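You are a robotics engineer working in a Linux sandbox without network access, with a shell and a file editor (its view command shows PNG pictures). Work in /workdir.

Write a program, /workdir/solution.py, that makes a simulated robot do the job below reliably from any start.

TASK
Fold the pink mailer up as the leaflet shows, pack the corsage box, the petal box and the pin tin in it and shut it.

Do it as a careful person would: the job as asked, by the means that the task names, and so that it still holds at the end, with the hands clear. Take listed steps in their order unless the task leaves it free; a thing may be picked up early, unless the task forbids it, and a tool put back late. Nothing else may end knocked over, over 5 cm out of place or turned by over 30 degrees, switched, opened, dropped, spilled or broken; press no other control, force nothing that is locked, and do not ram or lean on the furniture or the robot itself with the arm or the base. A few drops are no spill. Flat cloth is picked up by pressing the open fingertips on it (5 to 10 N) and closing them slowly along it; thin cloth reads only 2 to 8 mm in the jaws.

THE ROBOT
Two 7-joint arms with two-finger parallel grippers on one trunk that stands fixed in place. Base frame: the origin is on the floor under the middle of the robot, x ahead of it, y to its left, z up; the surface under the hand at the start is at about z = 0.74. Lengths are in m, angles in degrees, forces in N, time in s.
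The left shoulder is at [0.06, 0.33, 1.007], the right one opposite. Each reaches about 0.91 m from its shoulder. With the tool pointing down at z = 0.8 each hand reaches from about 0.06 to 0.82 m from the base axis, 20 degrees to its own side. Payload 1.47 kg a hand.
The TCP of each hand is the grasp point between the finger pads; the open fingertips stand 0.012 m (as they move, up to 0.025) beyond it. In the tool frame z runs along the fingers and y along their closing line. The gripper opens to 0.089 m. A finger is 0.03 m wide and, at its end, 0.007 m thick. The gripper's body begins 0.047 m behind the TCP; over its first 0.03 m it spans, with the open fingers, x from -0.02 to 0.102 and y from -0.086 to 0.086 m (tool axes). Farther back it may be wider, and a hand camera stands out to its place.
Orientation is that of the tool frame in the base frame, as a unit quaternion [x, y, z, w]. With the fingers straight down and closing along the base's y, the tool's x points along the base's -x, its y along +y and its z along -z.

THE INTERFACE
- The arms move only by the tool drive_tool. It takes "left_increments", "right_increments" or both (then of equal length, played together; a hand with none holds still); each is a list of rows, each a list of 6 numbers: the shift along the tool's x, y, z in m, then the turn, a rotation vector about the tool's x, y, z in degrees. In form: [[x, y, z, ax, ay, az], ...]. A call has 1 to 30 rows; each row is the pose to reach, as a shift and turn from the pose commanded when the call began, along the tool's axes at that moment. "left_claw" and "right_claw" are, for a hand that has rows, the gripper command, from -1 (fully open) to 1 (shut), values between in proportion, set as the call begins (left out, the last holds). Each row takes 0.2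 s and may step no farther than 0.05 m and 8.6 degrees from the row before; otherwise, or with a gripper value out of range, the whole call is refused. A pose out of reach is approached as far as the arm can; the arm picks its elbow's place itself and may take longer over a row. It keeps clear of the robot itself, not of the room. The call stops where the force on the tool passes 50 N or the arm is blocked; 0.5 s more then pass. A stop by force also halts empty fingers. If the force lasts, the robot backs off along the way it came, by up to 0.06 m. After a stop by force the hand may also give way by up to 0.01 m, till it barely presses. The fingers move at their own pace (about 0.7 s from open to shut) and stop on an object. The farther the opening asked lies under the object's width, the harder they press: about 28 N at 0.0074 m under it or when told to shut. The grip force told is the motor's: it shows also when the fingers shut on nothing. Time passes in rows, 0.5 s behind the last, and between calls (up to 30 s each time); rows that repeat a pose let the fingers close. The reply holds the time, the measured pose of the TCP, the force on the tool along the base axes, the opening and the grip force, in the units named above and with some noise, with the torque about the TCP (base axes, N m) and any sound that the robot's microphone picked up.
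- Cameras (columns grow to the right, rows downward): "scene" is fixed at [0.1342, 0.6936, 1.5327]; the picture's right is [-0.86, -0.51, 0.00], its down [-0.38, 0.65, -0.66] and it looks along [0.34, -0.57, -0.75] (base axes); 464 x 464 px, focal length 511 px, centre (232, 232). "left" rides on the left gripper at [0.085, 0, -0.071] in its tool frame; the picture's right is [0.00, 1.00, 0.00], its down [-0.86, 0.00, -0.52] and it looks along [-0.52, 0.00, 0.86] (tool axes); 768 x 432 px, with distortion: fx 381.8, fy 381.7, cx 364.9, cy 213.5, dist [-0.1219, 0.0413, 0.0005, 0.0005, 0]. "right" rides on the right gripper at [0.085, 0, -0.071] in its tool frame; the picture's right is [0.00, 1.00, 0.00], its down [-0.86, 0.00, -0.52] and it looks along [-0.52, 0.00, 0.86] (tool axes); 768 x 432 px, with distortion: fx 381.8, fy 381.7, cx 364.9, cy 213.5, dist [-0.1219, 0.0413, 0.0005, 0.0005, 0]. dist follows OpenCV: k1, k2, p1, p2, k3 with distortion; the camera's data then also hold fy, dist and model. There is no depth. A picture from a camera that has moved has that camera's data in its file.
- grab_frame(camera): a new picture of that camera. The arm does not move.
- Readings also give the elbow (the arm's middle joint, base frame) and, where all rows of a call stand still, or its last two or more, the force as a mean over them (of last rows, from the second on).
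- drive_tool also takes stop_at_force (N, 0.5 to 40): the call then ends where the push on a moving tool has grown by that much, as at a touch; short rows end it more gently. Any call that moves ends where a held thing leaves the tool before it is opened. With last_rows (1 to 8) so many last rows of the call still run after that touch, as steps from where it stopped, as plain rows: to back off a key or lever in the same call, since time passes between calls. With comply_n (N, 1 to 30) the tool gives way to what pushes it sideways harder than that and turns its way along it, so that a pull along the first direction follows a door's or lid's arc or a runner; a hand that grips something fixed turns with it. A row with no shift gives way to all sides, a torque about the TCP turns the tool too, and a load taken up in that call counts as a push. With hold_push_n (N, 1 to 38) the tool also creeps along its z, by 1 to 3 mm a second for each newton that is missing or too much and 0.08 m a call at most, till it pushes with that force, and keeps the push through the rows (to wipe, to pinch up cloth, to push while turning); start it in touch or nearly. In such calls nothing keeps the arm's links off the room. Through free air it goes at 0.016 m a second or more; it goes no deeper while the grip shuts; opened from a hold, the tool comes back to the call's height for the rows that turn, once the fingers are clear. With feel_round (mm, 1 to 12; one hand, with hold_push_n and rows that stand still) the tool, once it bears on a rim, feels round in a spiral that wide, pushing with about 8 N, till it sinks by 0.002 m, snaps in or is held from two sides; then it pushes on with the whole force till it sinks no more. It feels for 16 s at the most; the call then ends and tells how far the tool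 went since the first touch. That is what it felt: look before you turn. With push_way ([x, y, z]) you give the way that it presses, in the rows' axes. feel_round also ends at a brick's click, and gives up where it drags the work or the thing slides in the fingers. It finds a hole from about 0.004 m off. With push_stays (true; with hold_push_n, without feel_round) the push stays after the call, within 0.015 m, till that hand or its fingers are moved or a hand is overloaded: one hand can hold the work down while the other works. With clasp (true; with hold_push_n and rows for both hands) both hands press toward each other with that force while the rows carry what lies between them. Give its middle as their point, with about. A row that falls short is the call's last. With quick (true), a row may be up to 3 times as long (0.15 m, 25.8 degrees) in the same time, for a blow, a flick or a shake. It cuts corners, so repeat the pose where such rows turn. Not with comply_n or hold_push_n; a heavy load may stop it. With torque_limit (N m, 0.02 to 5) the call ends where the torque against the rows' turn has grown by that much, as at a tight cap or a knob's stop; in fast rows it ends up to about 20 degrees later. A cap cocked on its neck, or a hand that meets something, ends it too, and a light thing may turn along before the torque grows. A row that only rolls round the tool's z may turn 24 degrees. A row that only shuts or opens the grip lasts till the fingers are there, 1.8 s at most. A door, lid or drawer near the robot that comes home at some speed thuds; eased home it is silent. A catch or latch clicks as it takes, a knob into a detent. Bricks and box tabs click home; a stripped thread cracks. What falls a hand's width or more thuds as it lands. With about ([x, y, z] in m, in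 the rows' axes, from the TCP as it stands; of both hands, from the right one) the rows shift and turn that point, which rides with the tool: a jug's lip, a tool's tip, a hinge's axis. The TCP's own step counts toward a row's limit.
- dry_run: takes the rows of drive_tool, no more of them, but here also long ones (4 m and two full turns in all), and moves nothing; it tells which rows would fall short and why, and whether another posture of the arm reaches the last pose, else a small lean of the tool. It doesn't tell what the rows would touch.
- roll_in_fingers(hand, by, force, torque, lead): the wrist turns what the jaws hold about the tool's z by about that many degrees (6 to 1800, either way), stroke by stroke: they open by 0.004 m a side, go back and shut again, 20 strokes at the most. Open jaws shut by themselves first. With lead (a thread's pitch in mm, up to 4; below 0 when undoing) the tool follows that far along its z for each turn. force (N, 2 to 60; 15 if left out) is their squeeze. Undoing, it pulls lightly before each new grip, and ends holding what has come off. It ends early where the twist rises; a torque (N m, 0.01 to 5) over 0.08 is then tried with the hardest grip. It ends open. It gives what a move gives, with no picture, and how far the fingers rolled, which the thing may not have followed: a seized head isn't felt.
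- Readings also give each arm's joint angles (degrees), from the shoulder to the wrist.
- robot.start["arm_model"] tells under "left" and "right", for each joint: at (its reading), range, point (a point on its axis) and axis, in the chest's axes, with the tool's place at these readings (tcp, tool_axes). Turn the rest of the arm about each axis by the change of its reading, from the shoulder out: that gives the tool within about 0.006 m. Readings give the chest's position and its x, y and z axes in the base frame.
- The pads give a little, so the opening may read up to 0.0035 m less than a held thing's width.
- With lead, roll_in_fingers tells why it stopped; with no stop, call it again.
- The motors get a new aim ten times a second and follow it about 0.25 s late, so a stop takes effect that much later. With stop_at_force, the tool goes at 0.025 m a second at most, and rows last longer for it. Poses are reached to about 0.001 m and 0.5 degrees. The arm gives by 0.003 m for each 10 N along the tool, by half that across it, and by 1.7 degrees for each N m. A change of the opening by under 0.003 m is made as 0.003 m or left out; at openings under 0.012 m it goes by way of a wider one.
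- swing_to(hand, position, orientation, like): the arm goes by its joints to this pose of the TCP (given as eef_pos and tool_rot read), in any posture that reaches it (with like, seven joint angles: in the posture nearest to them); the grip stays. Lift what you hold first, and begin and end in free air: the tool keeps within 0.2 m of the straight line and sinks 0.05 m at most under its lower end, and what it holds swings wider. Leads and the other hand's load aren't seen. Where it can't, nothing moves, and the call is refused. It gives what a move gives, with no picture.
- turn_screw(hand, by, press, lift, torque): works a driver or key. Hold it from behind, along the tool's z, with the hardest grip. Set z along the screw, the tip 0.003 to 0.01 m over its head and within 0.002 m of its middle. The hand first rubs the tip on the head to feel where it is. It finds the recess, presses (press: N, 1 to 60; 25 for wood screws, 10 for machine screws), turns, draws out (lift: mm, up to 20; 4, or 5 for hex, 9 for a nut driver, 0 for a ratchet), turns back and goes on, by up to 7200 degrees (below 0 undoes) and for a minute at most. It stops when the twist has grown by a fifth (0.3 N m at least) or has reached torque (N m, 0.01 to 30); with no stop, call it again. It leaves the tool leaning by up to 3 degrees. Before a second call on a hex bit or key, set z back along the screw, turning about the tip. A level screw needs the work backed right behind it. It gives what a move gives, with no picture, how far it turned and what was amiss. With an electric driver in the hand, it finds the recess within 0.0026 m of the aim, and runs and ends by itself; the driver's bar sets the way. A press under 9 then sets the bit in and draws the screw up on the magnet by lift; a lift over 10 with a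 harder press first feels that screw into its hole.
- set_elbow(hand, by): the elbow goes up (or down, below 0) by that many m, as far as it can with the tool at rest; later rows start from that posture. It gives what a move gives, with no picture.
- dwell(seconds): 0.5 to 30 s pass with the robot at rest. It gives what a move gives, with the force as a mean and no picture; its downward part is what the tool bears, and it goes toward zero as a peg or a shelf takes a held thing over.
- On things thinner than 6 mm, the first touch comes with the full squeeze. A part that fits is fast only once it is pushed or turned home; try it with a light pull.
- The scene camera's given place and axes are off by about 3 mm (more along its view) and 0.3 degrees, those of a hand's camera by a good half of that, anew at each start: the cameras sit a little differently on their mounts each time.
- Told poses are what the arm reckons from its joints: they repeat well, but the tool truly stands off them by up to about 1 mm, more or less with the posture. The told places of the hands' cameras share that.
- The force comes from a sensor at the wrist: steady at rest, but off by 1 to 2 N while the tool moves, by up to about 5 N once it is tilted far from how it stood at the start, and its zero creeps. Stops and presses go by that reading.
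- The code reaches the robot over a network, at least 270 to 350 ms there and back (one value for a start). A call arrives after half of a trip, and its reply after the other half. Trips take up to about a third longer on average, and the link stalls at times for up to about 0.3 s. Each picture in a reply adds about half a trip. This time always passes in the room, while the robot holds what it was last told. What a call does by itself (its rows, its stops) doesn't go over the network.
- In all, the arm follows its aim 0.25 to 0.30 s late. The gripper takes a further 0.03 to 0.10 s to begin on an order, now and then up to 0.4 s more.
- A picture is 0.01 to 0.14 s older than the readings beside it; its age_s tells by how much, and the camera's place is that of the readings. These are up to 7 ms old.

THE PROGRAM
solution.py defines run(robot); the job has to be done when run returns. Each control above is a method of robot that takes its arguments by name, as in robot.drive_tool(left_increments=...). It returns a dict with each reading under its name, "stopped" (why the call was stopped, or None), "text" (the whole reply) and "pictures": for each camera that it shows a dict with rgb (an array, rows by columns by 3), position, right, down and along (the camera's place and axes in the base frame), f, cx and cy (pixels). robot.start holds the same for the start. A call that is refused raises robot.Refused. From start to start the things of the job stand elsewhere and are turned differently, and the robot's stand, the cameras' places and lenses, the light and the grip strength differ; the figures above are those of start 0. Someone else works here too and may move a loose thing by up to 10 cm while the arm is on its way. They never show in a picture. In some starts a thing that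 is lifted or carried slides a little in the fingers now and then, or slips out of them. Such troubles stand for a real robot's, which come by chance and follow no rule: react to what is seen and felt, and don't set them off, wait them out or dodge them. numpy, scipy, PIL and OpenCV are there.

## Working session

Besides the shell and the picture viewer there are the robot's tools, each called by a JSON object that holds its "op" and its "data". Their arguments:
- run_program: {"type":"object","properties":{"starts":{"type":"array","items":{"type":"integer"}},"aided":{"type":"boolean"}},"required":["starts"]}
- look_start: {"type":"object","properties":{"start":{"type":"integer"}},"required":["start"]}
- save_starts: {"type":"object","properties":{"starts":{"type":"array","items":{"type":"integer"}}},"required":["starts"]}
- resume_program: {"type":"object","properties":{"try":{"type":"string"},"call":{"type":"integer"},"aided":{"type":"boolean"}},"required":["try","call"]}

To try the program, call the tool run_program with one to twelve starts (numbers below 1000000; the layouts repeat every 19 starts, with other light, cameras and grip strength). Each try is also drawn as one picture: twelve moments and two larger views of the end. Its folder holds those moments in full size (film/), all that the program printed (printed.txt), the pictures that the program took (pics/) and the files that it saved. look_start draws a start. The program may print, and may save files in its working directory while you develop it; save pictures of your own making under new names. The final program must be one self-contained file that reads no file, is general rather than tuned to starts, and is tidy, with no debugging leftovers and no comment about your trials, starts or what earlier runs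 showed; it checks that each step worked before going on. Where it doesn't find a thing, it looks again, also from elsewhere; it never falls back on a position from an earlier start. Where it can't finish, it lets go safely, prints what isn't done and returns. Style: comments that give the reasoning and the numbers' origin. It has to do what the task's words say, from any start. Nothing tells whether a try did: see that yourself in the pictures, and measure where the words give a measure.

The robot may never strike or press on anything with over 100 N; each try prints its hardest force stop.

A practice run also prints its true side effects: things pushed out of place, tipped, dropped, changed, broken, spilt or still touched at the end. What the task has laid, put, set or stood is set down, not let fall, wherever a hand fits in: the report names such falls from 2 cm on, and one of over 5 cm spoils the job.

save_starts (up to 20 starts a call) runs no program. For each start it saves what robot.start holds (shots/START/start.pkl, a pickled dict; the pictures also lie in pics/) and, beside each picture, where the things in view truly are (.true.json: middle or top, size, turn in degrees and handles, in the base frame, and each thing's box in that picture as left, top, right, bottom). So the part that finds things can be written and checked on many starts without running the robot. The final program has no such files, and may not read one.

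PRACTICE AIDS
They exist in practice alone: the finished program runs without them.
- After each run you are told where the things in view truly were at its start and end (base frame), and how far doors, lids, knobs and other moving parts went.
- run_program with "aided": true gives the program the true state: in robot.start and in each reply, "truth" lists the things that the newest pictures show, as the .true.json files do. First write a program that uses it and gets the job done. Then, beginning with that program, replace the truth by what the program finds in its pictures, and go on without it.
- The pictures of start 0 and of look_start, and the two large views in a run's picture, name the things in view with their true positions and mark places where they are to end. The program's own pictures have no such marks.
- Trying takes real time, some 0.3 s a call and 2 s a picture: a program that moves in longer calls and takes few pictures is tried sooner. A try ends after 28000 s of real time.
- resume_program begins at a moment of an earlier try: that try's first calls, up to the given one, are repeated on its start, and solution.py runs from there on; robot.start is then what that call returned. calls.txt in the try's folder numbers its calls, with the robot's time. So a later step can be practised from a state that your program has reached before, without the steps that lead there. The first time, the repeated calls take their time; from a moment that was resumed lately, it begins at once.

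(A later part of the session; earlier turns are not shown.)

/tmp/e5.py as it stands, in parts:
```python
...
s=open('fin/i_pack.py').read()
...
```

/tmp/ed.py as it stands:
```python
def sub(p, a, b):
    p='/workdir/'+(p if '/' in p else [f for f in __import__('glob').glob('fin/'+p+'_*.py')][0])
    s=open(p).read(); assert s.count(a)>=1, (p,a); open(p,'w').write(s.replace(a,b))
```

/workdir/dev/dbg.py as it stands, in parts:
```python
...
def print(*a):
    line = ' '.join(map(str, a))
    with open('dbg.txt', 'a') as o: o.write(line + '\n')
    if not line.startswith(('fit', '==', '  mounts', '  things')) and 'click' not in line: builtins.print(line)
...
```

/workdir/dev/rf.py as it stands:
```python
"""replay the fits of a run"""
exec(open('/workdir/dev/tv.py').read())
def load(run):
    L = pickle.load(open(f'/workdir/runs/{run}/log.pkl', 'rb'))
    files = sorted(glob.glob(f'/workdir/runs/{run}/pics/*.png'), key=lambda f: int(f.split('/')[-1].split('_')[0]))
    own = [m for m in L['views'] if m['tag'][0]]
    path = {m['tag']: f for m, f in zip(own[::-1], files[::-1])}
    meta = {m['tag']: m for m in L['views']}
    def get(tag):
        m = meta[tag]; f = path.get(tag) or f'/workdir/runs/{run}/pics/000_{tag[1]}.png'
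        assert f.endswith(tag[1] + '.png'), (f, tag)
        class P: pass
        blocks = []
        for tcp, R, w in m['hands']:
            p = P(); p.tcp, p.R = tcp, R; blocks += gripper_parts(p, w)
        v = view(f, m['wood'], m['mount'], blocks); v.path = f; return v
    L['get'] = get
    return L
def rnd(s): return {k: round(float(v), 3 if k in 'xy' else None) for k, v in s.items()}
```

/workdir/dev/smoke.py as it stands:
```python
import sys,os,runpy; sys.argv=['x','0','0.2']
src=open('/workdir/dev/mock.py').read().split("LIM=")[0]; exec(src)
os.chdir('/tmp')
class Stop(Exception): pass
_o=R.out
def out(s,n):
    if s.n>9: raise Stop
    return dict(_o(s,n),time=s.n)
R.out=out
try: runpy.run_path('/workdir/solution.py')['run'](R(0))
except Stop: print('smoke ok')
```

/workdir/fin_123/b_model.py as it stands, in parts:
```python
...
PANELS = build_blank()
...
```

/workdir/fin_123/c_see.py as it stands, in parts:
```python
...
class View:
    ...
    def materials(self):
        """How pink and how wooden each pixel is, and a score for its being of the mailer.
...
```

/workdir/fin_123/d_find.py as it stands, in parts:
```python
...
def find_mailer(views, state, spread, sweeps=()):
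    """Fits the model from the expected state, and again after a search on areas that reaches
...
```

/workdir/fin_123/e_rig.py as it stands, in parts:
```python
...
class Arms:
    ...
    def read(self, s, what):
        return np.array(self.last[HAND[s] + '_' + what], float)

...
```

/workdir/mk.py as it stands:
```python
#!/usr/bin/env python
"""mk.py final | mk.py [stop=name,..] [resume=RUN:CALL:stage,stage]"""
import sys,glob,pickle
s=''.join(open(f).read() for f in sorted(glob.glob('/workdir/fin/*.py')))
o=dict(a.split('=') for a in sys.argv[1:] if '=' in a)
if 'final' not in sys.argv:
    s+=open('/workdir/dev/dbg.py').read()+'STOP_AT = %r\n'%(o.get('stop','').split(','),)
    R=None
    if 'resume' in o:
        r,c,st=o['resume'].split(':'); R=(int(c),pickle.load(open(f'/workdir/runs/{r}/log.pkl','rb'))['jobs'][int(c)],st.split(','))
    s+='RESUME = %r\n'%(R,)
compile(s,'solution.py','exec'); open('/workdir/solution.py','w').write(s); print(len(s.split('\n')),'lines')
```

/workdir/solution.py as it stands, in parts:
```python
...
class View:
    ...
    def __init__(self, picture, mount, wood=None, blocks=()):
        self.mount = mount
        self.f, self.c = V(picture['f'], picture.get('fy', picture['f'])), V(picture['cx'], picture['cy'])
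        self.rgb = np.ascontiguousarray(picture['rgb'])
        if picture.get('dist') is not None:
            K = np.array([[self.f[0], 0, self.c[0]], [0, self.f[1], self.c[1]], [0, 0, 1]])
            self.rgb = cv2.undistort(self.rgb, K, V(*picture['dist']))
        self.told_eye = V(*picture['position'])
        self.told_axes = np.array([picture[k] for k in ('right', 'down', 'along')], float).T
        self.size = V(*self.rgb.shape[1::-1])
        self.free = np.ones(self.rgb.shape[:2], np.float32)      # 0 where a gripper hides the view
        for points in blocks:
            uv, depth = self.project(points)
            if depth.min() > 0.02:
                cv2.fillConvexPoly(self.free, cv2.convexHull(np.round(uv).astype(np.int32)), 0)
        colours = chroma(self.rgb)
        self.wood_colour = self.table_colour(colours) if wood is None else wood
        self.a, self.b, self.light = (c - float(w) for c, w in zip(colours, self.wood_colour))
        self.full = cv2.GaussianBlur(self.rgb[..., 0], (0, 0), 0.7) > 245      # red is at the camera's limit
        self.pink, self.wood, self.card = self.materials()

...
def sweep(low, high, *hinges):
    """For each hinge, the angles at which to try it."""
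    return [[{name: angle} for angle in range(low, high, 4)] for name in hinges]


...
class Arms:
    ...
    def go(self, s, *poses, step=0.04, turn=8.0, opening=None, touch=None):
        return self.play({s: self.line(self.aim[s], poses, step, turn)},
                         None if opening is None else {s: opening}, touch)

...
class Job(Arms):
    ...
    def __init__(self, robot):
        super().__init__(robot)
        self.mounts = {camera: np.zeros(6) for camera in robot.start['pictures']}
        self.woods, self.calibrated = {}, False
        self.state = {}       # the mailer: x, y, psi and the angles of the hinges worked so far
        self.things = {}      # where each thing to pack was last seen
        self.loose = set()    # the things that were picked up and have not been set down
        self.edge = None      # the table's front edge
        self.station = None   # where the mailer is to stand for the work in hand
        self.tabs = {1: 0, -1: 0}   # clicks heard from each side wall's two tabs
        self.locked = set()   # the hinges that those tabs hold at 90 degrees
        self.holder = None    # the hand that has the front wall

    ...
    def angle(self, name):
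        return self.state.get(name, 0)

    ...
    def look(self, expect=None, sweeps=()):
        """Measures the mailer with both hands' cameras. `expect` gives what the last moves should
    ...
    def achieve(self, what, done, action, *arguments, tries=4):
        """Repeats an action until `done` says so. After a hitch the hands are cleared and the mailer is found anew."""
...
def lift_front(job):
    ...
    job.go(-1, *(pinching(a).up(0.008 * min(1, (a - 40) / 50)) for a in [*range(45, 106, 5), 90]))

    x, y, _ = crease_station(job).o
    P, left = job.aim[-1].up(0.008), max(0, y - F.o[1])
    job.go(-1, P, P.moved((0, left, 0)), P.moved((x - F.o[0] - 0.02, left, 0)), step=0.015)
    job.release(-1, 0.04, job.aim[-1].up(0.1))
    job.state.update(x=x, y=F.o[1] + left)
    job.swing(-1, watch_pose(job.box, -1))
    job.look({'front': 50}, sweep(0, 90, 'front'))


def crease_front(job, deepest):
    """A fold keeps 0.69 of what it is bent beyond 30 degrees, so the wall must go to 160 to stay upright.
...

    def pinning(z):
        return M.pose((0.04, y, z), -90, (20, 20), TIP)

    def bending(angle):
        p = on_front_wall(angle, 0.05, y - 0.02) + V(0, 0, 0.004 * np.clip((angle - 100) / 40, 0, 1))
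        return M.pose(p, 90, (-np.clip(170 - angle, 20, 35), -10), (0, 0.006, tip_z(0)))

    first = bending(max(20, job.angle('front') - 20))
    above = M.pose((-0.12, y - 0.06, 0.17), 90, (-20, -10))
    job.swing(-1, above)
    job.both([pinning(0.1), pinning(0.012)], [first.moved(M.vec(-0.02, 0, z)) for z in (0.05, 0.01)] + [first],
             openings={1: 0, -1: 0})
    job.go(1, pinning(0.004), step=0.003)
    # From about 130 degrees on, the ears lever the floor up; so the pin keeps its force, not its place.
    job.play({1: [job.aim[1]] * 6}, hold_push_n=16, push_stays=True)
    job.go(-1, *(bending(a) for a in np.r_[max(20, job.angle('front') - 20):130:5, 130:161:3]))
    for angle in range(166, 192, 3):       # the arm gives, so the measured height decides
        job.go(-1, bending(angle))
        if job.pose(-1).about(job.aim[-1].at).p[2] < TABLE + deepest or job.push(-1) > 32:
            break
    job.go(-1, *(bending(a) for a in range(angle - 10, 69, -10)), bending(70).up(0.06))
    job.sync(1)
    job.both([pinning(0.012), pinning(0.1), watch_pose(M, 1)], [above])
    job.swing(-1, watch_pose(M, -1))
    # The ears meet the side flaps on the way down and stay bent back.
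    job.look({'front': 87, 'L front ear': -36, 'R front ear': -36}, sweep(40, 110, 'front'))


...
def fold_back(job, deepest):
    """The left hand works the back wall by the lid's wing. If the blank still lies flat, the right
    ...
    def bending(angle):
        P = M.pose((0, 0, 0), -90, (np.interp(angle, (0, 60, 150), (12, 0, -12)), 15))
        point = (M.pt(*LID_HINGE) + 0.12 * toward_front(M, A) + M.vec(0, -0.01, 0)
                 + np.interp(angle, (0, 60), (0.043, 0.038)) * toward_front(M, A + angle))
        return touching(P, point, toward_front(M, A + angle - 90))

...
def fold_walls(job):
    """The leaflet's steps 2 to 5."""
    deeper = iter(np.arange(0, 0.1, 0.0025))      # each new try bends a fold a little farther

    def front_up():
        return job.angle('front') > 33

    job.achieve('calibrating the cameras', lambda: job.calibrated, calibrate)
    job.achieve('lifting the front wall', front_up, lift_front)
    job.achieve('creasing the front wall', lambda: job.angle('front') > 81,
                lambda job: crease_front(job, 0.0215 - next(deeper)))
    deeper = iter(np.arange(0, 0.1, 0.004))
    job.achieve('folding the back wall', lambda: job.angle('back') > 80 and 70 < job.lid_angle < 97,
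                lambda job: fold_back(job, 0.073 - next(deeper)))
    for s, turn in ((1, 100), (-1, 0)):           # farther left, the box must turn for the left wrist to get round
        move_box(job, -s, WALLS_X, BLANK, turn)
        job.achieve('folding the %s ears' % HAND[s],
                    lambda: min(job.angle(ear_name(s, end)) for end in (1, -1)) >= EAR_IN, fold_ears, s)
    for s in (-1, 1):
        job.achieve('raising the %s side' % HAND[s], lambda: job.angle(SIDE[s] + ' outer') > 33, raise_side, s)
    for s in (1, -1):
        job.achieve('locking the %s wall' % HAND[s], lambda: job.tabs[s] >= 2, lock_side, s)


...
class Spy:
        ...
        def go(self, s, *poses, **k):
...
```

View /tmp/a.png

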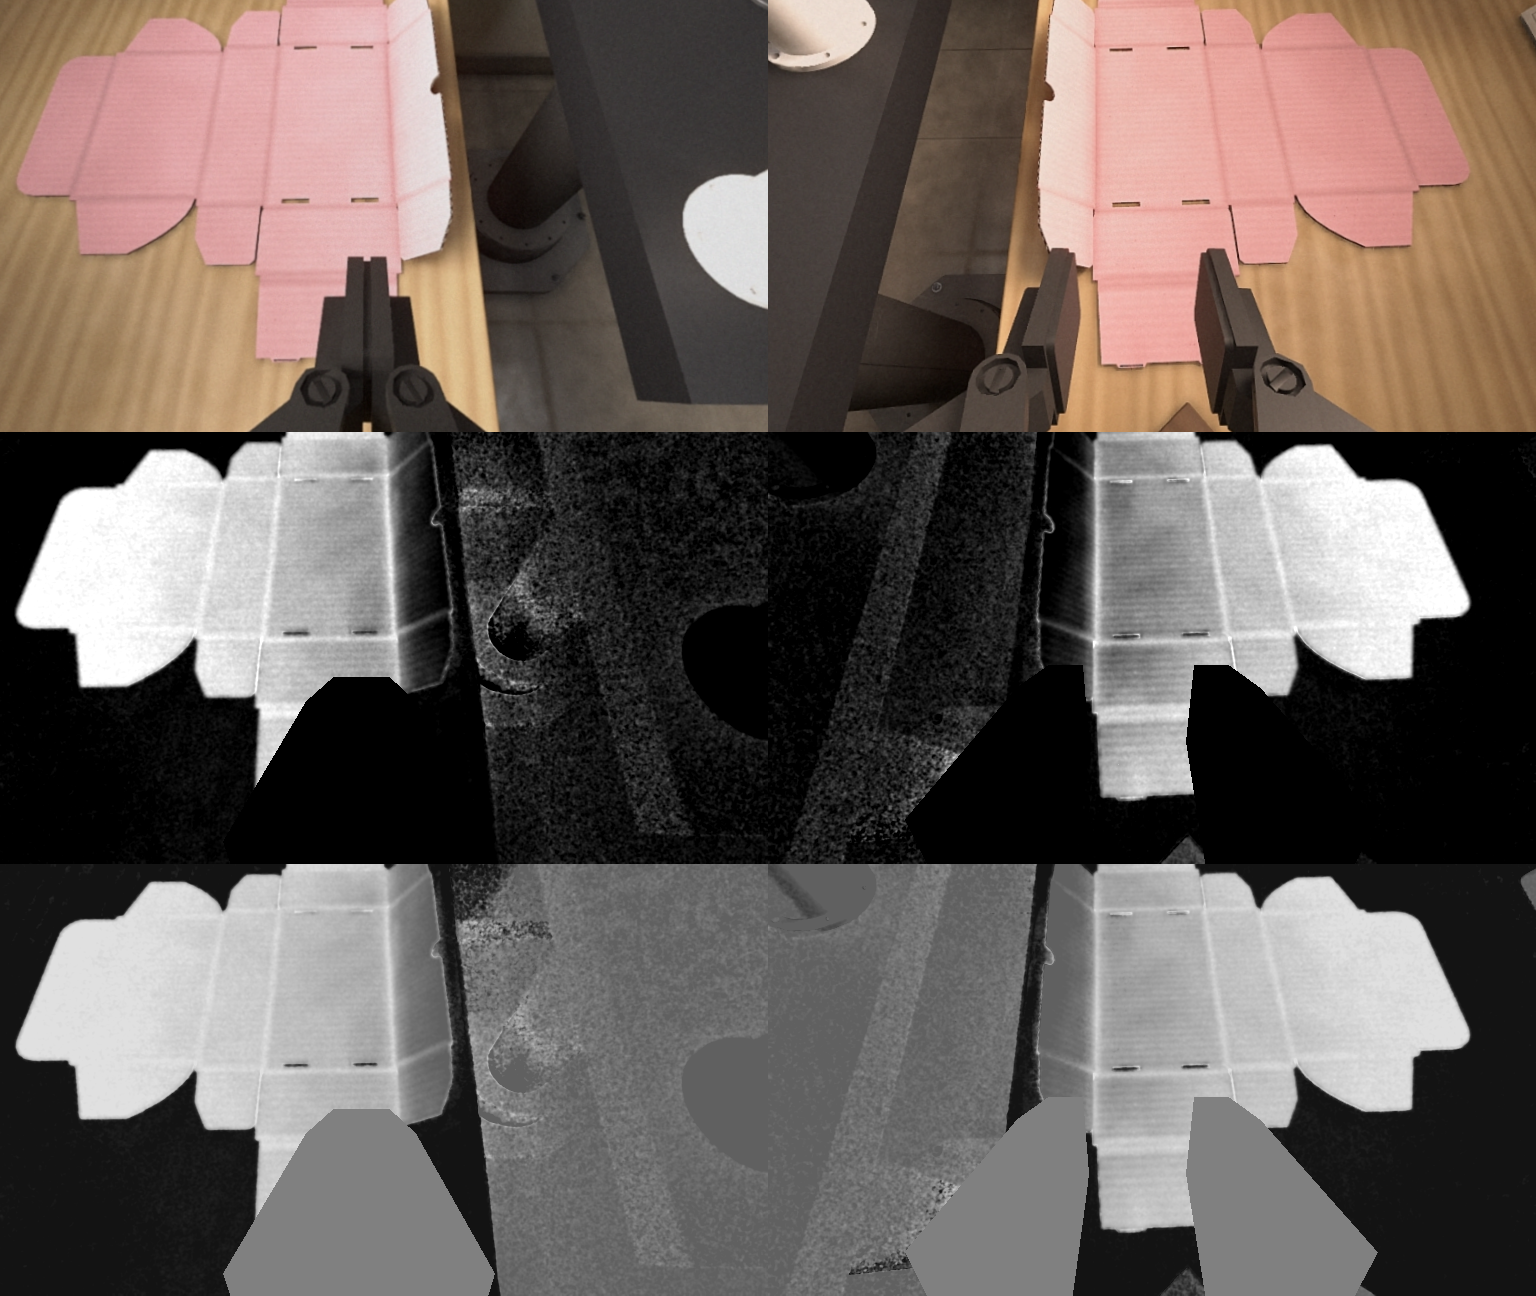

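```bash
cd /workdir; cat > /tmp/re2.py <<'E'
exec(open('/tmp/re180.py').read().split("if __name__")[0])
for v, pts in zip(views, ([(425,130),(410,130),(440,130),(360,130),(310,130),(150,130),(730,230),(460,300),(100,330)], [(290,130),(310,130),(280,130),(350,130),(420,130),(600,130),(50,30),(600,330)])):
    print('wood', v.wood_colour, 'max', [np.percentile(v.rgb[..., c], [99, 99.9]) for c in range(3)])
    for u, w in pts:
        sl = (slice(w-3, w+4), slice(u-3, u+4))
        print((u, w), v.rgb[sl].mean((0, 1)).round(), 'a %.2f b %.2f l %.2f pink %.2f wood %.2f' % tuple(x[sl].mean() for x in (v.a, v.b, v.light, v.pink, v.wood)))
E
python /tmp/re2.py; ls runs/*/log.pkl | wc -l; ls /tmp/*.py
```

```text
wood [ 0.2025392  -0.30429173  5.0562906 ] max [array([233., 235.]), array([222., 225.]), array([222., 225.])]
(425, 130) [229. 217. 217.] a -0.15 b 0.31 l 0.36 pink 0.07 wood 0.00
(410, 130) [229. 211. 210.] a -0.12 b 0.30 l 0.34 pink 0.18 wood 0.00
(440, 130) [229. 221. 222.] a -0.17 b 0.30 l 0.37 pink 0.01 wood 0.00
(360, 130) [229. 184. 184.] a 0.01 b 0.31 l 0.25 pink 0.64 wood 0.00
(310, 130) [230. 183. 184.] a 0.03 b 0.31 l 0.25 pink 0.69 wood 0.00
(150, 130) [218. 157. 158.] a 0.12 b 0.31 l 0.13 pink 0.96 wood 0.00
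(730, 230) [221. 221. 222.] a -0.20 b 0.31 l 0.36 pink 0.00 wood 0.00
(460, 300) [216. 180. 133.] a -0.02 b 0.01 l 0.12 pink 0.00 wood 1.00
(100, 330) [159. 130.  94.] a -0.01 b -0.00 l -0.20 pink 0.00 wood 1.00
wood [ 0.27890635 -0.3632238   4.696086  ] max [array([241., 243.]), array([218., 222.]), array([207., 211.])]
(290, 130) [238. 214. 202.] a -0.18 b 0.31 l 0.71 pink 0.00 wood 0.00
(310, 130) [237. 206. 195.] a -0.14 b 0.31 l 0.68 pink 0.11 wood 0.01
(280, 130) [237. 217. 205.] a -0.19 b 0.31 l 0.71 pink 0.00 wood 0.00
(350, 130) [236. 185. 177.] a -0.04 b 0.32 l 0.61 pink 0.45 wood 0.00
(420, 130) [236. 177. 169.] a 0.00 b 0.31 l 0.58 pink 0.61 wood 0.00
(600, 130) [219. 148. 141.] a 0.11 b 0.32 l 0.44 pink 0.95 wood 0.00
(50, 30) [236. 220. 206.] a -0.21 b 0.30 l 0.72 pink 0.00 wood 0.00
(600, 330) [184. 142. 101.] a -0.03 b 0.04 l 0.26 pink 0.00 wood 1.00
109
/tmp/appr.py
/tmp/ask.py
/tmp/e1.py
/tmp/e2.py
/tmp/e3.py
/tmp/e4.py
/tmp/e5.py
/tmp/e6.py
/tmp/ed.py
/tmp/exp.py
/tmp/mont.py
/tmp/ov.py
/tmp/p.py
/tmp/p1.py
/tmp/p2.py
/tmp/p3.py
/tmp/p4.py
/tmp/p5.py
/tmp/p6.py
/tmp/probe.py
/tmp/q.py
/tmp/re180.py
/tmp/re2.py
/tmp/ring.py
/tmp/s1.py
/tmp/s2.py
/tmp/s3.py
/tmp/s4.py
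/tmp/s5.py
/tmp/s6.py
/tmp/s7.py
/tmp/sheet.py
/tmp/t.py
/tmp/x.py
/tmp/y.py
/tmp/z.py
/tmp/z2.py
```

```bash
cd /workdir; cat fin/h_walls.py
```

```text
# ---------------------------------------------------------------- back wall, ears and side walls

def lifting_pose(M, s):
    """A deeper hold on the front wall than hold_pose, to lift the blank by."""
    return M.pose((-0.0615, 0.05 * s, 0.045), -90 * s, (0, 25 * s))


def fold_back(job, deepest):
    """The left hand works the back wall by the lid's wing. If the blank still lies flat, the right
    hand first lifts it into a ramp so that the wing can be reached. With the lid kept upright, the
    wall is then pressed down to 160 degrees, till the grip is at the height given."""
    reach = 0.475 - 0.45 * (job.box.o[1] - WORK_Y)     # farther out, the left arm is too short for the wing
    if job.box.o[0] > reach:
        job.choose_station(max(reach - 0.025, job.edge.o[0] + 0.085), BLANK)
        job.drag(-1)
    M = job.hold(-1, 0, lifting_pose)
    P, axis, front_hinge = job.aim[-1], M.vec(0, 1, 0), M.pt(-0.0615, 0, CARD / 2)
    LIFT = 0.17                                        # leaves room for the gripper under the wing
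    ramp = -math.degrees(math.asin(LIFT / 0.3635))     # the flap's end stays on the table

    def lifted(h):
        return P.turned(axis, 12 * h / LIFT, front_hinge).up(h)

    def wing(h, floor, wall, lid, along=0.058):
        """The grip on the wing; floor, wall and lid are angles against the table."""
        hinge = front_hinge + V(0, 0, h) + sum(M.vec(size * cs(a)[0], 0, size * cs(a)[1])
                                               for size, a in ((0.123, floor), (0.063, wall)))
        return Pose(hinge + M.vec(along, 0.092, 0), M.psi, M.vec(0, 72, 0)[:2]).back(0.026).turned(axis, -lid, hinge)

    def move(a, b, n):
        steps = np.linspace(a, b, n + 1)[1:]
        job.play({1: job.line(job.aim[1], [wing(*k) for k in steps]), -1: [lifted(k[0]) for k in steps]})
        return b

    if job.angle('back') < 45:
        at = (LIFT, ramp, ramp, ramp, 0.058)
        near = wing(*at).back(0.055).up(-0.018)
        job.both([near.moved((0, 0.02, 0.08))], [P.up(0.03), lifted(LIFT)], step=0.03, openings={1: 0.04})
        job.go(1, near)
        job.go(1, wing(*at).up(-0.004), wing(*at), step=0.01)
        job.pinch(1, 'wing')
        at = move(at, (0.07, -3, 0, 2, 0.058), 8)
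        at = move(at, (0, 0, 40, 42, 0.058), 10)
        job.state.update({'back': 45, 'L wing': 8})
    else:
        at = (0, 0, job.angle('back'), job.lid_angle, 0.058)
        job.go(1, wing(*at).back(0.07), opening=0.05)
        job.go(1, wing(*at), step=0.015)
        job.pinch(1, 'wing')
    at = move(at, (0, 0, 85, 85, 0.058), 9)
    at = move(at, (0, 0, 150, 85, 0.058), 13)
    job.state.update({'back': 80, 'lid': -25, 'L back ear': -36, 'R back ear': -36})
    for wall in range(156, 200, 4):
        at = move(at, (0, 0, wall, 85, 0.058), 2)
        if job.pose(1).tcp[2] < TABLE + deepest or job.push(1) > 45:
            break

    # The wing has crept some 4 mm in the pads. The lid's fold, bent back meanwhile, is
    # bent 15 degrees forward, so that the lid stands nearly upright by itself.
    at = move(at, (0, 0, 90, 85, 0.054), 14)
    at = move(at, (0, 0, 82, 97, 0.054), 3)
    move(at, (0, 0, 88, 78, 0.054), 4)
    job.release(1, 0.045, job.aim[1].back(0.07), job.aim[1].back(0.12).up(0.04))
    job.swing(1, watch_pose(M, 1))
    job.let_go()
    job.go(-1, hold_pose(M, -1).up(0.13))
    job.look({'back': 86, 'lid': -8}, sweep(40, 100, 'back') + sweep(-45, 15, 'lid'))


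# The finger's lean along x and y for each angle of an ear, chosen to keep the
# gripper's body off the lid's wing (back ear, +1) and off the front wall (front ear, -1).
EAR_LEANS = {1: np.array([(-15, 15, 50), (0, 12, 50), (45, -8, 45), (90, -16, 32), (130, -18, 18), (165, -20, 10)]),
             -1: np.array([(-65, -10, 0), (0, -10, 5), (45, -6, 18), (90, 0, 22), (130, 8, 16), (165, 12, 10)])}


EAR_IN = 72    # an ear at this angle is pushed the rest of the way by the side wall


def ear_name(s, end):
    return '%s %s ear' % (SIDE[s], 'back' if end > 0 else 'front')


def ear_pose(M, s, end, angle):
    """A shut fingertip on the outer face of an ear, 36 mm from its hinge."""
    table, (c, sn) = EAR_LEANS[end], cs(angle)
    lean_x, lean_y = (np.interp(angle, table[:, 0], table[:, k]) for k in (1, 2))
    P = M.pose((0, 0, 0), -145 * s, (lean_x, s * lean_y))
    along, inward = M.vec(-end * sn, s * c, 0), M.vec(-end * c, -s * sn, 0)
    half = 0.015 * abs(inward @ P.R[:, 0]) + 0.006 * abs(inward @ P.R[:, 1]) + CARD / 2
    return P.put(M.pt(end * 0.0615, s * 0.0999, 0.019) + 0.036 * along - half * inward, TIP)


def fold_ears(job, s):
    """Pushes both ears of a side far enough in that they spring back to 83 degrees."""
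    M = job.hold(-s)
    for end, goal in ((1, 172), (-1, 164)):
        name = ear_name(s, end)
        if job.angle(name) >= EAR_IN:
            continue
        if job.angle(name) > 40:
            goal += 7         # it has been pushed before, and not far enough
        start = EAR_LEANS[end][0, 0]
        A = ear_pose(M, s, end, start)
        if end > 0:
            job.go(s, *(A.moved(M.vec(0.05, y * s, z)) for y, z in ((0.07, 0.07), (0.04, 0.015), (0.006, 0))), opening=0)
        else:
            job.go(s, A.up(0.085), A.up(0.06), opening=0)
        job.go(s, A, step=0.015)
        job.go(s, *(ear_pose(M, s, end, a) for a in np.linspace(start, goal, 21)), step=0.012)
        job.state[name] = 83
        job.go(s, *(ear_pose(M, s, end, a) for a in np.linspace(goal, goal - 90, 7)), step=0.015)
        job.go(s, job.aim[s].back(0.02), job.aim[s].back(0.02).up(0.07))
    job.park(s)
    job.look(sweeps=sweep(-45, 115, ear_name(s, 1), ear_name(s, -1)))


def raise_side(job, s):
    """The holding hand tips the box so that this side's flap leaves the table; a finger goes
    under it and bends it up to 95 degrees, from where it springs back to 42."""
    M = job.hold(-s, 0)
    P, outer = job.aim[-s], SIDE[s] + ' outer'
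    # The box rolls on the far flap's end while that lies flat, else on the floor's edge.
    pivot, roll = (0.225, 11) if job.angle(SIDE[-s] + ' outer') < 20 else (0.104, 13.5)

    def tipped(part):
        return P.turned(M.vec(1, 0, 0), s * roll * part, M.pt(0, -s * pivot, 0))

    def under(angle):
        (c, sn), reach = cs(angle), np.interp(angle, (20, 60), (0.118, 0.095))
        return M.pose((-0.02, s * (0.1032 + reach * c + 0.002 * sn), CARD / 2 + reach * sn - 0.002 * c), 0,
                      (-22, s * np.interp(angle, (30, 90), (52, 25))), (0, s * 0.006, tip_z(0)))

    beside = under(20).moved(M.vec(0, 0.045 * s, 0.004))
    job.play({s: job.line(job.aim[s], [beside.up(0.09), beside]), -s: [tipped(k / 8) for k in range(9)]}, {s: 0})
    job.go(s, under(20), step=0.02)
    job.play({s: [under(20 + 2 * k) for k in range(1, 9)], -s: [tipped(k / 8) for k in range(7, -1, -1)] + [P.up(-0.004)]})
    job.state[outer] = 42
    job.go(s, *(under(a) for a in range(40, 96, 5)), step=0.012)
    job.go(s, *(under(a) for a in range(85, 29, -10)), *(under(35).moved(M.vec(0, 0.05 * s, z)) for z in (0, 0.07)))
    job.park(s)
    job.look(sweeps=sweep(0, 70, outer))


def square_back(job, s):
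    """Under the lid's weight the back wall sags by some degrees, and its ears then stand too high for the
    side walls to roll over. A push on the wing from behind brings it back, and its fold's friction keeps it."""
    M = job.hold(-s)
    lid = job.angle('lid') + 5         # the lid's own fold gives about that much

    def behind(back, y=0.135):
        x = 0.0615 + 0.063 * cs(back)[0] + 0.066 * cs(back + lid)[0] + 0.011
        return M.pose((x, s * y, 0.13), 0, (5, s * 45), TIP)

    clear = behind(job.angle('back') - 12)
    job.go(s, M.pose((0.06, s * 0.21, 0.16), 0, (5, s * 45), TIP), clear.moved(M.vec(0, s * 0.055, 0)), clear, opening=0)
    job.go(s, behind(88), step=0.012)
    job.go(s, behind(76), behind(76, 0.19), M.pose((0.04, s * 0.22, 0.16), 0, (5, s * 45), TIP), step=0.025)
    job.park(s)
    job.look({'back': 87})


def roll_side(job, s):
    """With the fingers 46 mm apart, the inner one pushes the flap upright, over the ears and down inside,
    while the outer one comes down outside. Shutting then lays it against the outer wall, and pushing down,
    first in the grip and then on the wall's top, seats its two tabs, each with a click."""
    M = job.hold(-s)
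    w, clicks = 0.046, job.clicks
    wall = [SIDE[s] + ' ' + part for part in ('outer', 'top', 'inner')]

    def inner(y, z, lean=0, opening=w):
        return M.pose((-0.014, s * y, z), 0, (-28, s * lean), (0, s * opening / 2, tip_z(opening)))

    def rising(angle):
        c, sn = cs(angle)
        return inner(0.1032 + 0.1 * c + 0.009 * sn, CARD / 2 + 0.1 * sn - 0.004 * c, np.interp(angle, (32, 90), (38, 20)))

    def over(angle):
        c, sn = cs(angle)
        return inner(0.1 + 0.04 * c + 0.008 * sn, 0.07 + 0.034 * sn, (180 - angle) / 4.5)

    def righting(angle):
        """A flap that is already curled inward is pushed upright by the outer finger."""
        c, sn = cs(angle)
        spot = M.pt(-0.014, s * (0.1032 + 0.052 * c + 0.009 * sn), 0.052 * sn - 0.004 * c)
        return rising(angle).put(spot, (0, -s * w / 2, tip_z(w)))

    def on_top(x, z):
        return M.pose((x, s * 0.0998, z), 0, (-28, 0), TIP)

    curled = job.angle(wall[1]) + job.angle(wall[2]) > 80
    path = [(righting if curled else rising)(a) for a in (32, 45, 60, 75, 88)]
    job.go(s, path[0].moved(M.vec(0, 0.06 * s, 0.08)), path[0].moved(M.vec(0, 0.045 * s, 0)), opening=w)
    job.go(s, *path, step=0.012)
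    if not curled:
        job.go(s, *(over(a) for a in range(105, 181, 15)), step=0.006)
        job.state.update(zip(wall, (78, 44, 17)))      # where the folds would spring back to from here
    job.go(s, inner(0.11 - w, 0.06), inner(0.11 - w, 0.05), inner(0.1065 - w, 0.026), step=0.005)
    if job.push(s) > 18:
        raise Hitch('a finger came down on the wall')
    # The hand rises as it shuts, so that the inner wall's tabs don't catch on the floor.
    for opening, z in ((0.033, 0.026), (0.02, 0.028), (0, 0.031), (0, 0.034), (0, 0.037), (0, 0.04)):
        P = inner(0.1055 - max(opening, 0.0105), z, 0, max(opening, 0.0105))
        if job.grip(s, opening, P) < 0.0115:
            break
    job.state.update(zip(wall, (50, 54, 60)))
    try:
        job.go(s, P.up(-0.018), step=0.003, touch=40)
    except Slip:
        pass                  # at about 33 N the pads slide down the wall, which limits the push
    job.release(s, 0.025, P.up(0.065))
    for x in (0.008, -0.025, 0.022):
        job.go(s, on_top(x, 0.095), on_top(x, 0.095), on_top(x, 0.082), step=0.01, opening=0)
        job.go(s, on_top(x, 0.05), step=0.0015, touch=28)
        job.go(s, on_top(x, 0.1))
        if job.tabs[s] + job.clicks - clicks >= 2:
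            break
    job.tabs[s] += job.clicks - clicks
    job.park(s)
    if job.tabs[s]:
        job.locked.update([*wall, ear_name(s, 1), ear_name(s, -1)], ['front', 'back'] if job.tabs[-s] else [])
        job.state.update(dict.fromkeys(job.locked, 90))
    job.look(sweeps=() if job.tabs[s] else sweep(0, 110, *wall))
```

```bash
cd /workdir; cat /tmp/ov.py | head -40; grep -l "log.pkl" /tmp/*.py dev/*.py *.py; ls -d runs/*/log.pkl | sed 's/runs.//; s/.log.pkl//' | tr '\n' ' '; nproc
```

```text
"""ov.py RUN:FITN ... -> picture with points (green ok, red not) and the pink layer"""
import sys
exec(open('/workdir/dev/rf.py').read())
rows=[]
for a in sys.argv[1:]:
    run,n=a.split(':'); L=load(run)
    f=[f for f in L['fits'] if f['tags'][-1][0]==int(n)][0]
    vs=[L['get'](t) for t in f['tags']]
    s,e,q,c=find_mailer(vs,f['state'],f['spread'],f['sweeps']); print(a,'q %.2f n %d'%(q,c),{k:(round(s.get(k,0)),round(f['truth'][k])) for k in PANELS if k in f['truth'] and abs(s.get(k,0)-f['truth'][k])>4})
    for v in vs:
        im=v.rgb[...,::-1].copy(); _,_,uv,nn=rim_points(v,s)
        if len(uv):
            off,found=find_edges(v,uv,nn,3)
            for p,ok in zip(uv,found&(abs(off)<3)): cv2.circle(im,tuple(np.round(p).astype(int)),2,(0,200,0) if ok else (255,0,0),-1)
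        rows.append(np.hstack([im,cv2.cvtColor((v.pink*255).astype(np.uint8),cv2.COLOR_GRAY2BGR)]))
cv2.imwrite('/tmp/a.png',cv2.resize(np.vstack(rows),None,fx=0.75,fy=0.75,interpolation=cv2.INTER_AREA))
/tmp/p1.py
/tmp/p3.py
/tmp/re180.py
/tmp/s4.py
/tmp/x.py
/tmp/z2.py
dev/dbg.py
dev/rf.py
dev/sl.py
mk.py
solution.py
041_start0 041_start4 042_start0 042_start4 043_start0 043_start8 044_start0 044_start8 046_start0 046_start8 047_start0 049_start0 050_start0 051_start0 051_start8 052_start13 052_start4 052_start6 052_start8 055_start13 055_start3 056_start7 056_start8 058_start13 058_start17 058_start3 058_start6 059_start1 059_start2 059_start4 059_start5 059_start6 059_start8 060_start6 061_start6 062_start10 062_start14 062_start23 062_start9 063_start11 063_start12 063_start14 063_start42 064_start15 064_start16 064_start18 064_start26 064_start33 064_start57 066_start102 066_start105 069_start102 070_start102 071_start102 072_start102 073_start102 073_start105 073_start13 073_start14 073_start4 073_start6 073_start8 074_start0 074_start12 074_start13 075_start1 075_start10 075_start13 075_start16 075_start7 075_start9 077_start116 078_start116 079_start116 080_start116 081_start116 082_start116 083_start116 084_start116 085_start116 086_start116 087_start116 090_start134 091_start134 092_start134 093_start121 093_start136 094_start136 098_start112 098_start136 098_start42 098_start8 100_start139 100_start147 101_start147 103_start139 107_start147 108_start147 109_start147 110_start147 111_start147 112_start147 113_start147 114_start147 115_start147 116_start147 117_start147 118_start147 124_start180 2
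```

```bash
cd /workdir; cat dev/rf.py; cat /tmp/z2.py | head -40
```

```text
"""replay the fits of a run"""
exec(open('/workdir/dev/tv.py').read())
def load(run):
    L = pickle.load(open(f'/workdir/runs/{run}/log.pkl', 'rb'))
    files = sorted(glob.glob(f'/workdir/runs/{run}/pics/*.png'), key=lambda f: int(f.split('/')[-1].split('_')[0]))
    own = [m for m in L['views'] if m['tag'][0]]
    path = {m['tag']: f for m, f in zip(own[::-1], files[::-1])}
    meta = {m['tag']: m for m in L['views']}
    def get(tag):
        m = meta[tag]; f = path.get(tag) or f'/workdir/runs/{run}/pics/000_{tag[1]}.png'
        assert f.endswith(tag[1] + '.png'), (f, tag)
        class P: pass
        blocks = []
        for tcp, R, w in m['hands']:
            p = P(); p.tcp, p.R = tcp, R; blocks += gripper_parts(p, w)
        v = view(f, m['wood'], m['mount'], blocks); v.path = f; return v
    L['get'] = get
    return L
def rnd(s): return {k: round(float(v), 3 if k in 'xy' else None) for k, v in s.items()}
import glob,json,pickle,sys
src=''.join(open(f).read() for f in sorted(glob.glob('/workdir/fin/*.py')))
exec(src.replace("        body, top = view.outline(item.faces(state)), item.faces(state)[0]\n","        body, top = view.outline(item.faces(state)), item.faces(state)[0]; print('   cand',round(overlap,2),round(patch.sum()/body.sum(),2),round(state['x'],3),round(state['y'],3))\n"))
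from PIL import Image
run='runs/113_start147'; L=pickle.load(open(run+'/log.pkl','rb'))
pics=sorted(glob.glob(run+'/pics/*.png')); print(len(pics),len(L['views']))
st=[f for f in L['fits'] if f['tags'][0][0]>340][0]['fit'][0]
ims=[]
for p,lv in list(zip(pics,L['views'])):
    pass
rv=[v for v in L['views'] if v['tag'][1]=='right']; rp=[p for p in pics if 'right' in p]; print(len(rv),len(rp))
for p,lv in zip(rp,rv):
    n=int(p.split('/')[-1].split('_')[0])
    if n not in (365,370,394,398): continue
    pic=json.load(open(p[:-4]+'.json')); pic['rgb']=np.array(Image.open(p).convert('RGB'))
    class P: pass
    blocks=[]
    for t,R,o in lv['hands']:
        P.tcp,P.R=t,R; blocks+=gripper_parts(P,o)
    v=View(pic,lv['mount'],lv['wood'],blocks); print(n,lv['tag'])
    for g in (0,0.019): print(g,find_item(v,ITEMS['pin tin'],st,ground=GROUND+g))
    im=v.rgb.copy(); im[ITEMS['pin tin'].mask(v,v.free>0)>0]=(0,255,0); ims.append(im)
Image.fromarray(np.vstack([np.hstack(ims[:2]),np.hstack(ims[2:])])).resize((1152,648)).save('/tmp/a.png')
```

```bash
cd /workdir; cat dev/tv.py | head -30; cat > /tmp/lim.py <<'E'
import glob, cv2, numpy as np
seen = {}
for d in sorted(glob.glob('/workdir/runs/1[012]*_start*')):
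    st = d.split('start')[1]
    if st in seen: continue
    row = []
    for cam in ('left', 'right'):
        fs = sorted(glob.glob(d + '/pics/*_%s.png' % cam))[2:14:2]
        if len(fs) < 4: break
        tops, shares = [], []
        for f in fs:
            r = cv2.GaussianBlur(cv2.imread(f)[..., 2], (0, 0), 0.7); t = np.percentile(r, 99.8); tops.append(t); shares.append((r > t - 10).mean())
        row.append('%s %3d-%3d %2.0f%%' % (cam[0], min(tops), max(tops), 100 * max(shares)))
    else:
        seen[st] = 1; print(st, *row, end=' | ' if len(seen) % 3 else '\n')
E
python /tmp/lim.py
```

```text
"""offline helpers on top of fin/"""
import glob, json, time, pickle, sys
for f in sorted(glob.glob('/workdir/fin/[a-d]_*.py')): exec(compile(open(f).read(), f, 'exec'))
np.set_printoptions(precision=2, suppress=True, linewidth=200)
def pic(path):
    c = json.load(open(path.replace('.png', '.json'))); c['rgb'] = cv2.imread(path)[:, :, ::-1].copy(); return c
def view(path, wood=None, mount=None, blocks=()):
    p = pic(path); cam = path.split('_')[-1][:-4]
    return View(p, np.zeros(6) if mount is None else mount, wood, blocks)
def things(k):
    T = {}
    for cam in ('scene', 'left', 'right'): T.update({t['name']: t for t in json.load(open(f'/workdir/shots/{k}/pics/000_{cam}.true.json'))['things']})
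    return T
def true_state(T):
    m = T['pink mailer']; return dict(x=m['centre'][0], y=m['centre'][1], psi=wrap(m['yaw'] + 90))
def draw(v, state, layer=False):
    im = (v.rgb[..., ::-1] if not layer else (np.dstack([v.pink * 0, v.wood * .5, v.pink]) * 255).astype(np.uint8)).copy()
    _, _, uv, n = rim_points(v, state)
    if len(uv):
        off, ok = find_edges(v, uv, n, 3)
        for p, o, k in zip(uv, off, ok): cv2.circle(im, tuple(np.round(p * 16).astype(int).tolist()), 14, (0, 255, 0) if k and abs(o) < 2 else (255, 0, 0), -1, cv2.LINE_AA, 4)
    return im
def sheet(ims, cols, path='/tmp/a.png', scale=1):
    ims = [cv2.copyMakeBorder(i[:432], 0, 0, 0, 768 - i.shape[1], 0) for i in ims]; ims += [ims[0] * 0] * (-len(ims) % cols)
    cv2.imwrite(path, cv2.resize(np.vstack([np.hstack(ims[i:i + cols]) for i in range(0, len(ims), cols)]), None, fx=scale, fy=scale, interpolation=cv2.INTER_AREA))
139 l 220-246  8% r 215-255  2% | 147 l 236-255 19% r 255-255 41% | 148 l 206-252  4% r 204-216  5%
149 l 232-252 11% r 233-255 13% | 150 l 236-255 11% r 251-255 20% | 151 l 199-254  3% r 240-255  4%
152 l 249-255 58% r 252-255 24% | 153 l 201-225 12% r 249-255 27% | 154 l 239-255 13% r 245-255 32%
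155 l 225-250  3% r 202-255 10% | 156 l 246-255 23% r 233-254  9% | 157 l 253-255 16% r 201-233  8%
158 l 227-254 10% r 236-250 11% | 159 l 243-255  7% r 233-255  5% | 160 l 238-255 17% r 219-239  5%
161 l 183-218  7% r 229-255 20% | 162 l 202-254  6% r 206-247  9% | 163 l 236-250 20% r 252-255 25%
164 l 255-255 54% r 239-255 34% | 165 l 225-255  8% r 244-255 34% | 166 l 222-253 12% r 255-255 36%
167 l 225-247 17% r 231-255 19% | 169 l 193-255  3% r 195-219  3% | 170 l 229-255 14% r 227-255 12%
171 l 205-236  9% r 233-255 13% | 172 l 255-255 67% r 213-252 14% | 173 l 255-255 43% r 249-255 14%
174 l 230-255 21% r 209-242 13% | 175 l 253-255 27% r 248-255 23% | 176 l 255-255 32% r 238-255 14%
168 l 237-255 29% r 237-255 32% | 177 l 232-255 10% r 198-244 10% | 178 l 245-255 33% r 241-255 37%
179 l 242-255 30% r 227-255  2% | 180 l 235-255 32% r 235-255 31% | 181 l 255-255 52% r 255-255 24%
182 l 220-248 16% r 222-248 11% | 183 l 238-255 16% r 255-255 37% | 184 l 248-255 43% r 241-255  8%
185 l 228-250 12% r 255-255 30% | 
```

```bash
cd /workdir; cat > /tmp/reg.py <<'E'
import sys, os
os.environ['OMP_NUM_THREADS'] = os.environ['OPENBLAS_NUM_THREADS'] = '1'
exec(open('/workdir/dev/rf.py').read())
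cv2.setNumThreads(1)
runs = [r.split('/')[-2] for r in sorted(glob.glob('/workdir/runs/*/log.pkl'))]
runs = [r for r in runs if int(r[:3]) in (58, 59, 62, 63, 64, 66, 73, 74, 75, 93, 98, 100, 124)][int(sys.argv[1])::2]
out = []
for run in runs:
    try: L = load(run)
    except Exception as e: continue
    for f in L['fits']:
        if 'x' not in f['truth']: continue
        try: vs = [L['get'](t) for t in f['tags']]
        except Exception as e: continue
        news = []
        for v in vs:
            red = cv2.GaussianBlur(v.rgb[..., 0], (0, 0), 0.7)
            news.append(red > 0.96 * max(215, np.percentile(red, 99.5)))
        if max((n & ~v.full & (v.pink < 0.45) & (v.b > 0.2)).mean() for n, v in zip(news, vs)) < 0.002: continue
        res = []
        for variant in (0, 1):
            if variant:
                for n, v in zip(news, vs):
                    v.full = n; v.pink, v.wood, v.card = v.materials()
            s, e, q, c = find_mailer(vs, f['state'], f['spread'], f['sweeps']); T = f['truth']
            res.append((q, 1e3 * np.hypot(s['x'] - T['x'], s['y'] - T['y']), {k: (round(s.get(k, 0)), round(T[k])) for k in f['spread'] if k in PANELS and k in T and abs(s.get(k, 0) - T[k]) > 7}))
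        out.append((run, f['tags'][-1][0], res))
        pickle.dump(out, open('/tmp/reg%s.pkl' % sys.argv[1], 'wb'))
E
(timeout 560 python /tmp/reg.py 0 & timeout 560 python /tmp/reg.py 1; wait); cat > /tmp/reg_s.py <<'E'
import pickle, numpy as np
R = sum((pickle.load(open('/tmp/reg%d.pkl' % i, 'rb')) for i in (0, 1)), [])
print(len(R), sorted({r[0] for r in R})[-2:])
for v in (0, 1): print(v, 'q %.3f min %.2f err %.2f max %.1f bad angles %d' % (np.mean([r[2][v][0] for r in R]), min(r[2][v][0] for r in R), np.mean([r[2][v][1] for r in R]), max(r[2][v][1] for r in R), sum(len(r[2][v][2]) for r in R)))
for run, n, (a, b) in R:
    if abs(a[0] - b[0]) > 0.06 or abs(a[1] - b[1]) > 1 or set(a[2]) != set(b[2]): print(run, n, '%.2f %.1f' % a[:2], a[2], '->', '%.2f %.1f' % b[:2], b[2])
E
python /tmp/reg_s.py | cut -c1-220 | head -50
```

```text
713 ['100_start147', '124_start180']
0 q 0.915 min 0.53 err 1.66 max 5.9 bad angles 90
1 q 0.916 min 0.53 err 1.65 max 5.9 bad angles 90
058_start13 149 0.79 0.8 {} -> 0.86 0.9 {}
062_start10 167 0.94 0.9 {'R back ear': (83, 90), 'R outer': (44, 90)} -> 0.94 1.0 {'R outer': (44, 90)}
062_start23 164 0.97 1.8 {} -> 0.84 2.3 {}
062_start23 196 0.87 3.6 {'R back ear': (82, 90), 'R outer': (44, 90)} -> 0.87 2.1 {'R back ear': (82, 90), 'R outer': (45, 90)}
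063_start14 370 0.87 2.0 {} -> 0.90 2.0 {'flap': (119, 78)}
064_start15 129 0.97 3.2 {} -> 0.97 3.0 {'L front ear': (74, 85)}
064_start18 237 0.90 0.5 {} -> 0.82 0.5 {}
073_start102 144 0.85 2.4 {} -> 0.93 2.3 {}
075_start7 348 0.88 1.2 {'L wing': (81, 90), 'flap': (121, 82)} -> 0.90 1.2 {'flap': (121, 82)}
124_start180 47 0.78 2.2 {} -> 0.98 2.2 {}
059_start8 195 0.77 0.8 {'L outer': (43, 90)} -> 0.91 0.9 {'L outer': (44, 90)}
063_start12 135 0.88 1.5 {'L front ear': (81, 89)} -> 0.94 0.8 {}
064_start57 131 0.97 2.1 {} -> 0.95 1.9 {'L front ear': (19, 86)}
064_start57 154 0.91 3.6 {'R front ear': (74, 86)} -> 0.88 3.0 {}
073_start14 47 0.86 1.4 {} -> 0.97 1.4 {}
073_start14 196 0.91 4.5 {} -> 0.94 1.5 {}
075_start9 130 0.83 0.7 {} -> 0.82 3.2 {}
075_start9 153 0.87 2.2 {} -> 0.96 2.2 {}
075_start9 180 0.85 4.2 {'L outer': (44, 90)} -> 0.87 3.1 {'L outer': (44, 90)}
093_start136 134 0.94 1.3 {} -> 0.86 0.7 {}
093_start136 327 0.98 1.5 {} -> 0.95 1.3 {'L wing': (117, 89)}
```

```bash
cd /workdir; cat > /tmp/e9.py <<'E'
exec(open('/tmp/ed.py').read())
sub('c', """        self.full = cv2.GaussianBlur(self.rgb[..., 0], (0, 0), 0.7) > 245      # red is at the camera's limit
""", """        red = cv2.GaussianBlur(self.rgb[..., 0], (0, 0), 0.7)
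        self.full = red > 0.96 * max(215, np.percentile(red, 99.5))      # at its limit, which varies with the gain
""")
sub('f', """        self.station = None   # where""", """        self.creased = False  # whether the front wall has been bent right down
        self.station = None   # where""")
sub('g', """    job.look({'front': 50}, sweep(0, 90, 'front'))""", """    job.look({'front': 50}, sweep(0, 60, 'front'))      # bent to 105 degrees, it can't keep more""")
sub('g', """    first = bending(max(20, job.angle('front') - 20))
""", """    start = np.clip(job.angle('front') - 20, 20, 28)       # well outside the wall, also if its angle is misread
    first = bending(start)
""")
sub('g', """np.r_[max(20, job.angle('front') - 20):130:5, 130:161:3]""", """np.r_[start:130:5, 130:161:3]""")
sub('g', """            break
    job.go(-1, *(bending(a) for a in range(angle - 10""", """            break
    job.creased = True
    job.go(-1, *(bending(a) for a in range(angle - 10""")
sub('k', """    deeper = iter(np.arange(0, 0.1, 0.0025))      # each new try bends a fold a little farther

    def front_up():
        return job.angle('front') > 33

""", """    front_depths = iter(np.arange(0.0215, -0.1, -0.0025))      # each new try bends a fold a little farther
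    back_depths = iter(np.arange(0.073, -0.1, -0.004))

    def crease(job):
        crease_front(job, next(front_depths))

    def back_wall(job):
        if job.angle('front') < 65 and job.angle('back') < 45:      # a grip that missed has pressed the front wall down
            crease(job)
        fold_back(job, next(back_depths))

""")
sub('k', """front_up, lift_front)
    job.achieve('creasing the front wall', lambda: job.angle('front') > 81,
                lambda job: crease_front(job, 0.0215 - next(deeper)))
    deeper = iter(np.arange(0, 0.1, 0.004))
    job.achieve('folding the back wall', lambda: job.angle('back') > 80 and 70 < job.lid_angle < 97,
                lambda job: fold_back(job, 0.073 - next(deeper)))
""", """lambda: job.angle('front') > 33, lift_front)
    job.achieve('creasing the front wall', lambda: job.creased and job.angle('front') > 81, crease)
    job.achieve('folding the back wall', lambda: job.angle('back') > 80 and 70 < job.lid_angle < 97, back_wall)
""")
E
python /tmp/e9.py; python /tmp/re180.py | tail -2 | cut -c1-400; python mk.py final; python dev/smoke.py | tail -2; awk 'length>125' solution.py; cp solution.py solution_125.py; cp -r fin fin_125
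```

```text
{'x': np.float64(0.44467123488366506), 'y': np.float64(0.19648911882759673), 'psi': np.float64(1.2732858821991289), 'front': np.float64(50.150757247057655)} 0.975328947368421 593
[(0, 346), (4, 347), (8, 349), (12, 349), (16, 349), (20, 350), (24, 352), (28, 356), (32, 359), (36, 367), (40, 380), (44, 408), (48, 501), (52, 511), (56, 393), (60, 377), (64, 372), (68, 367), (72, 364), (76, 363), (80, 362), (84, 360), (88, 354), (92, 342), (96, 248), (100, 278), (104, 290), (108, 296)]
2015 lines
Stopped: the blank or the table's edge was not found. Not done: finding the things, folding the mailer, packing, shutting the mailer.
```

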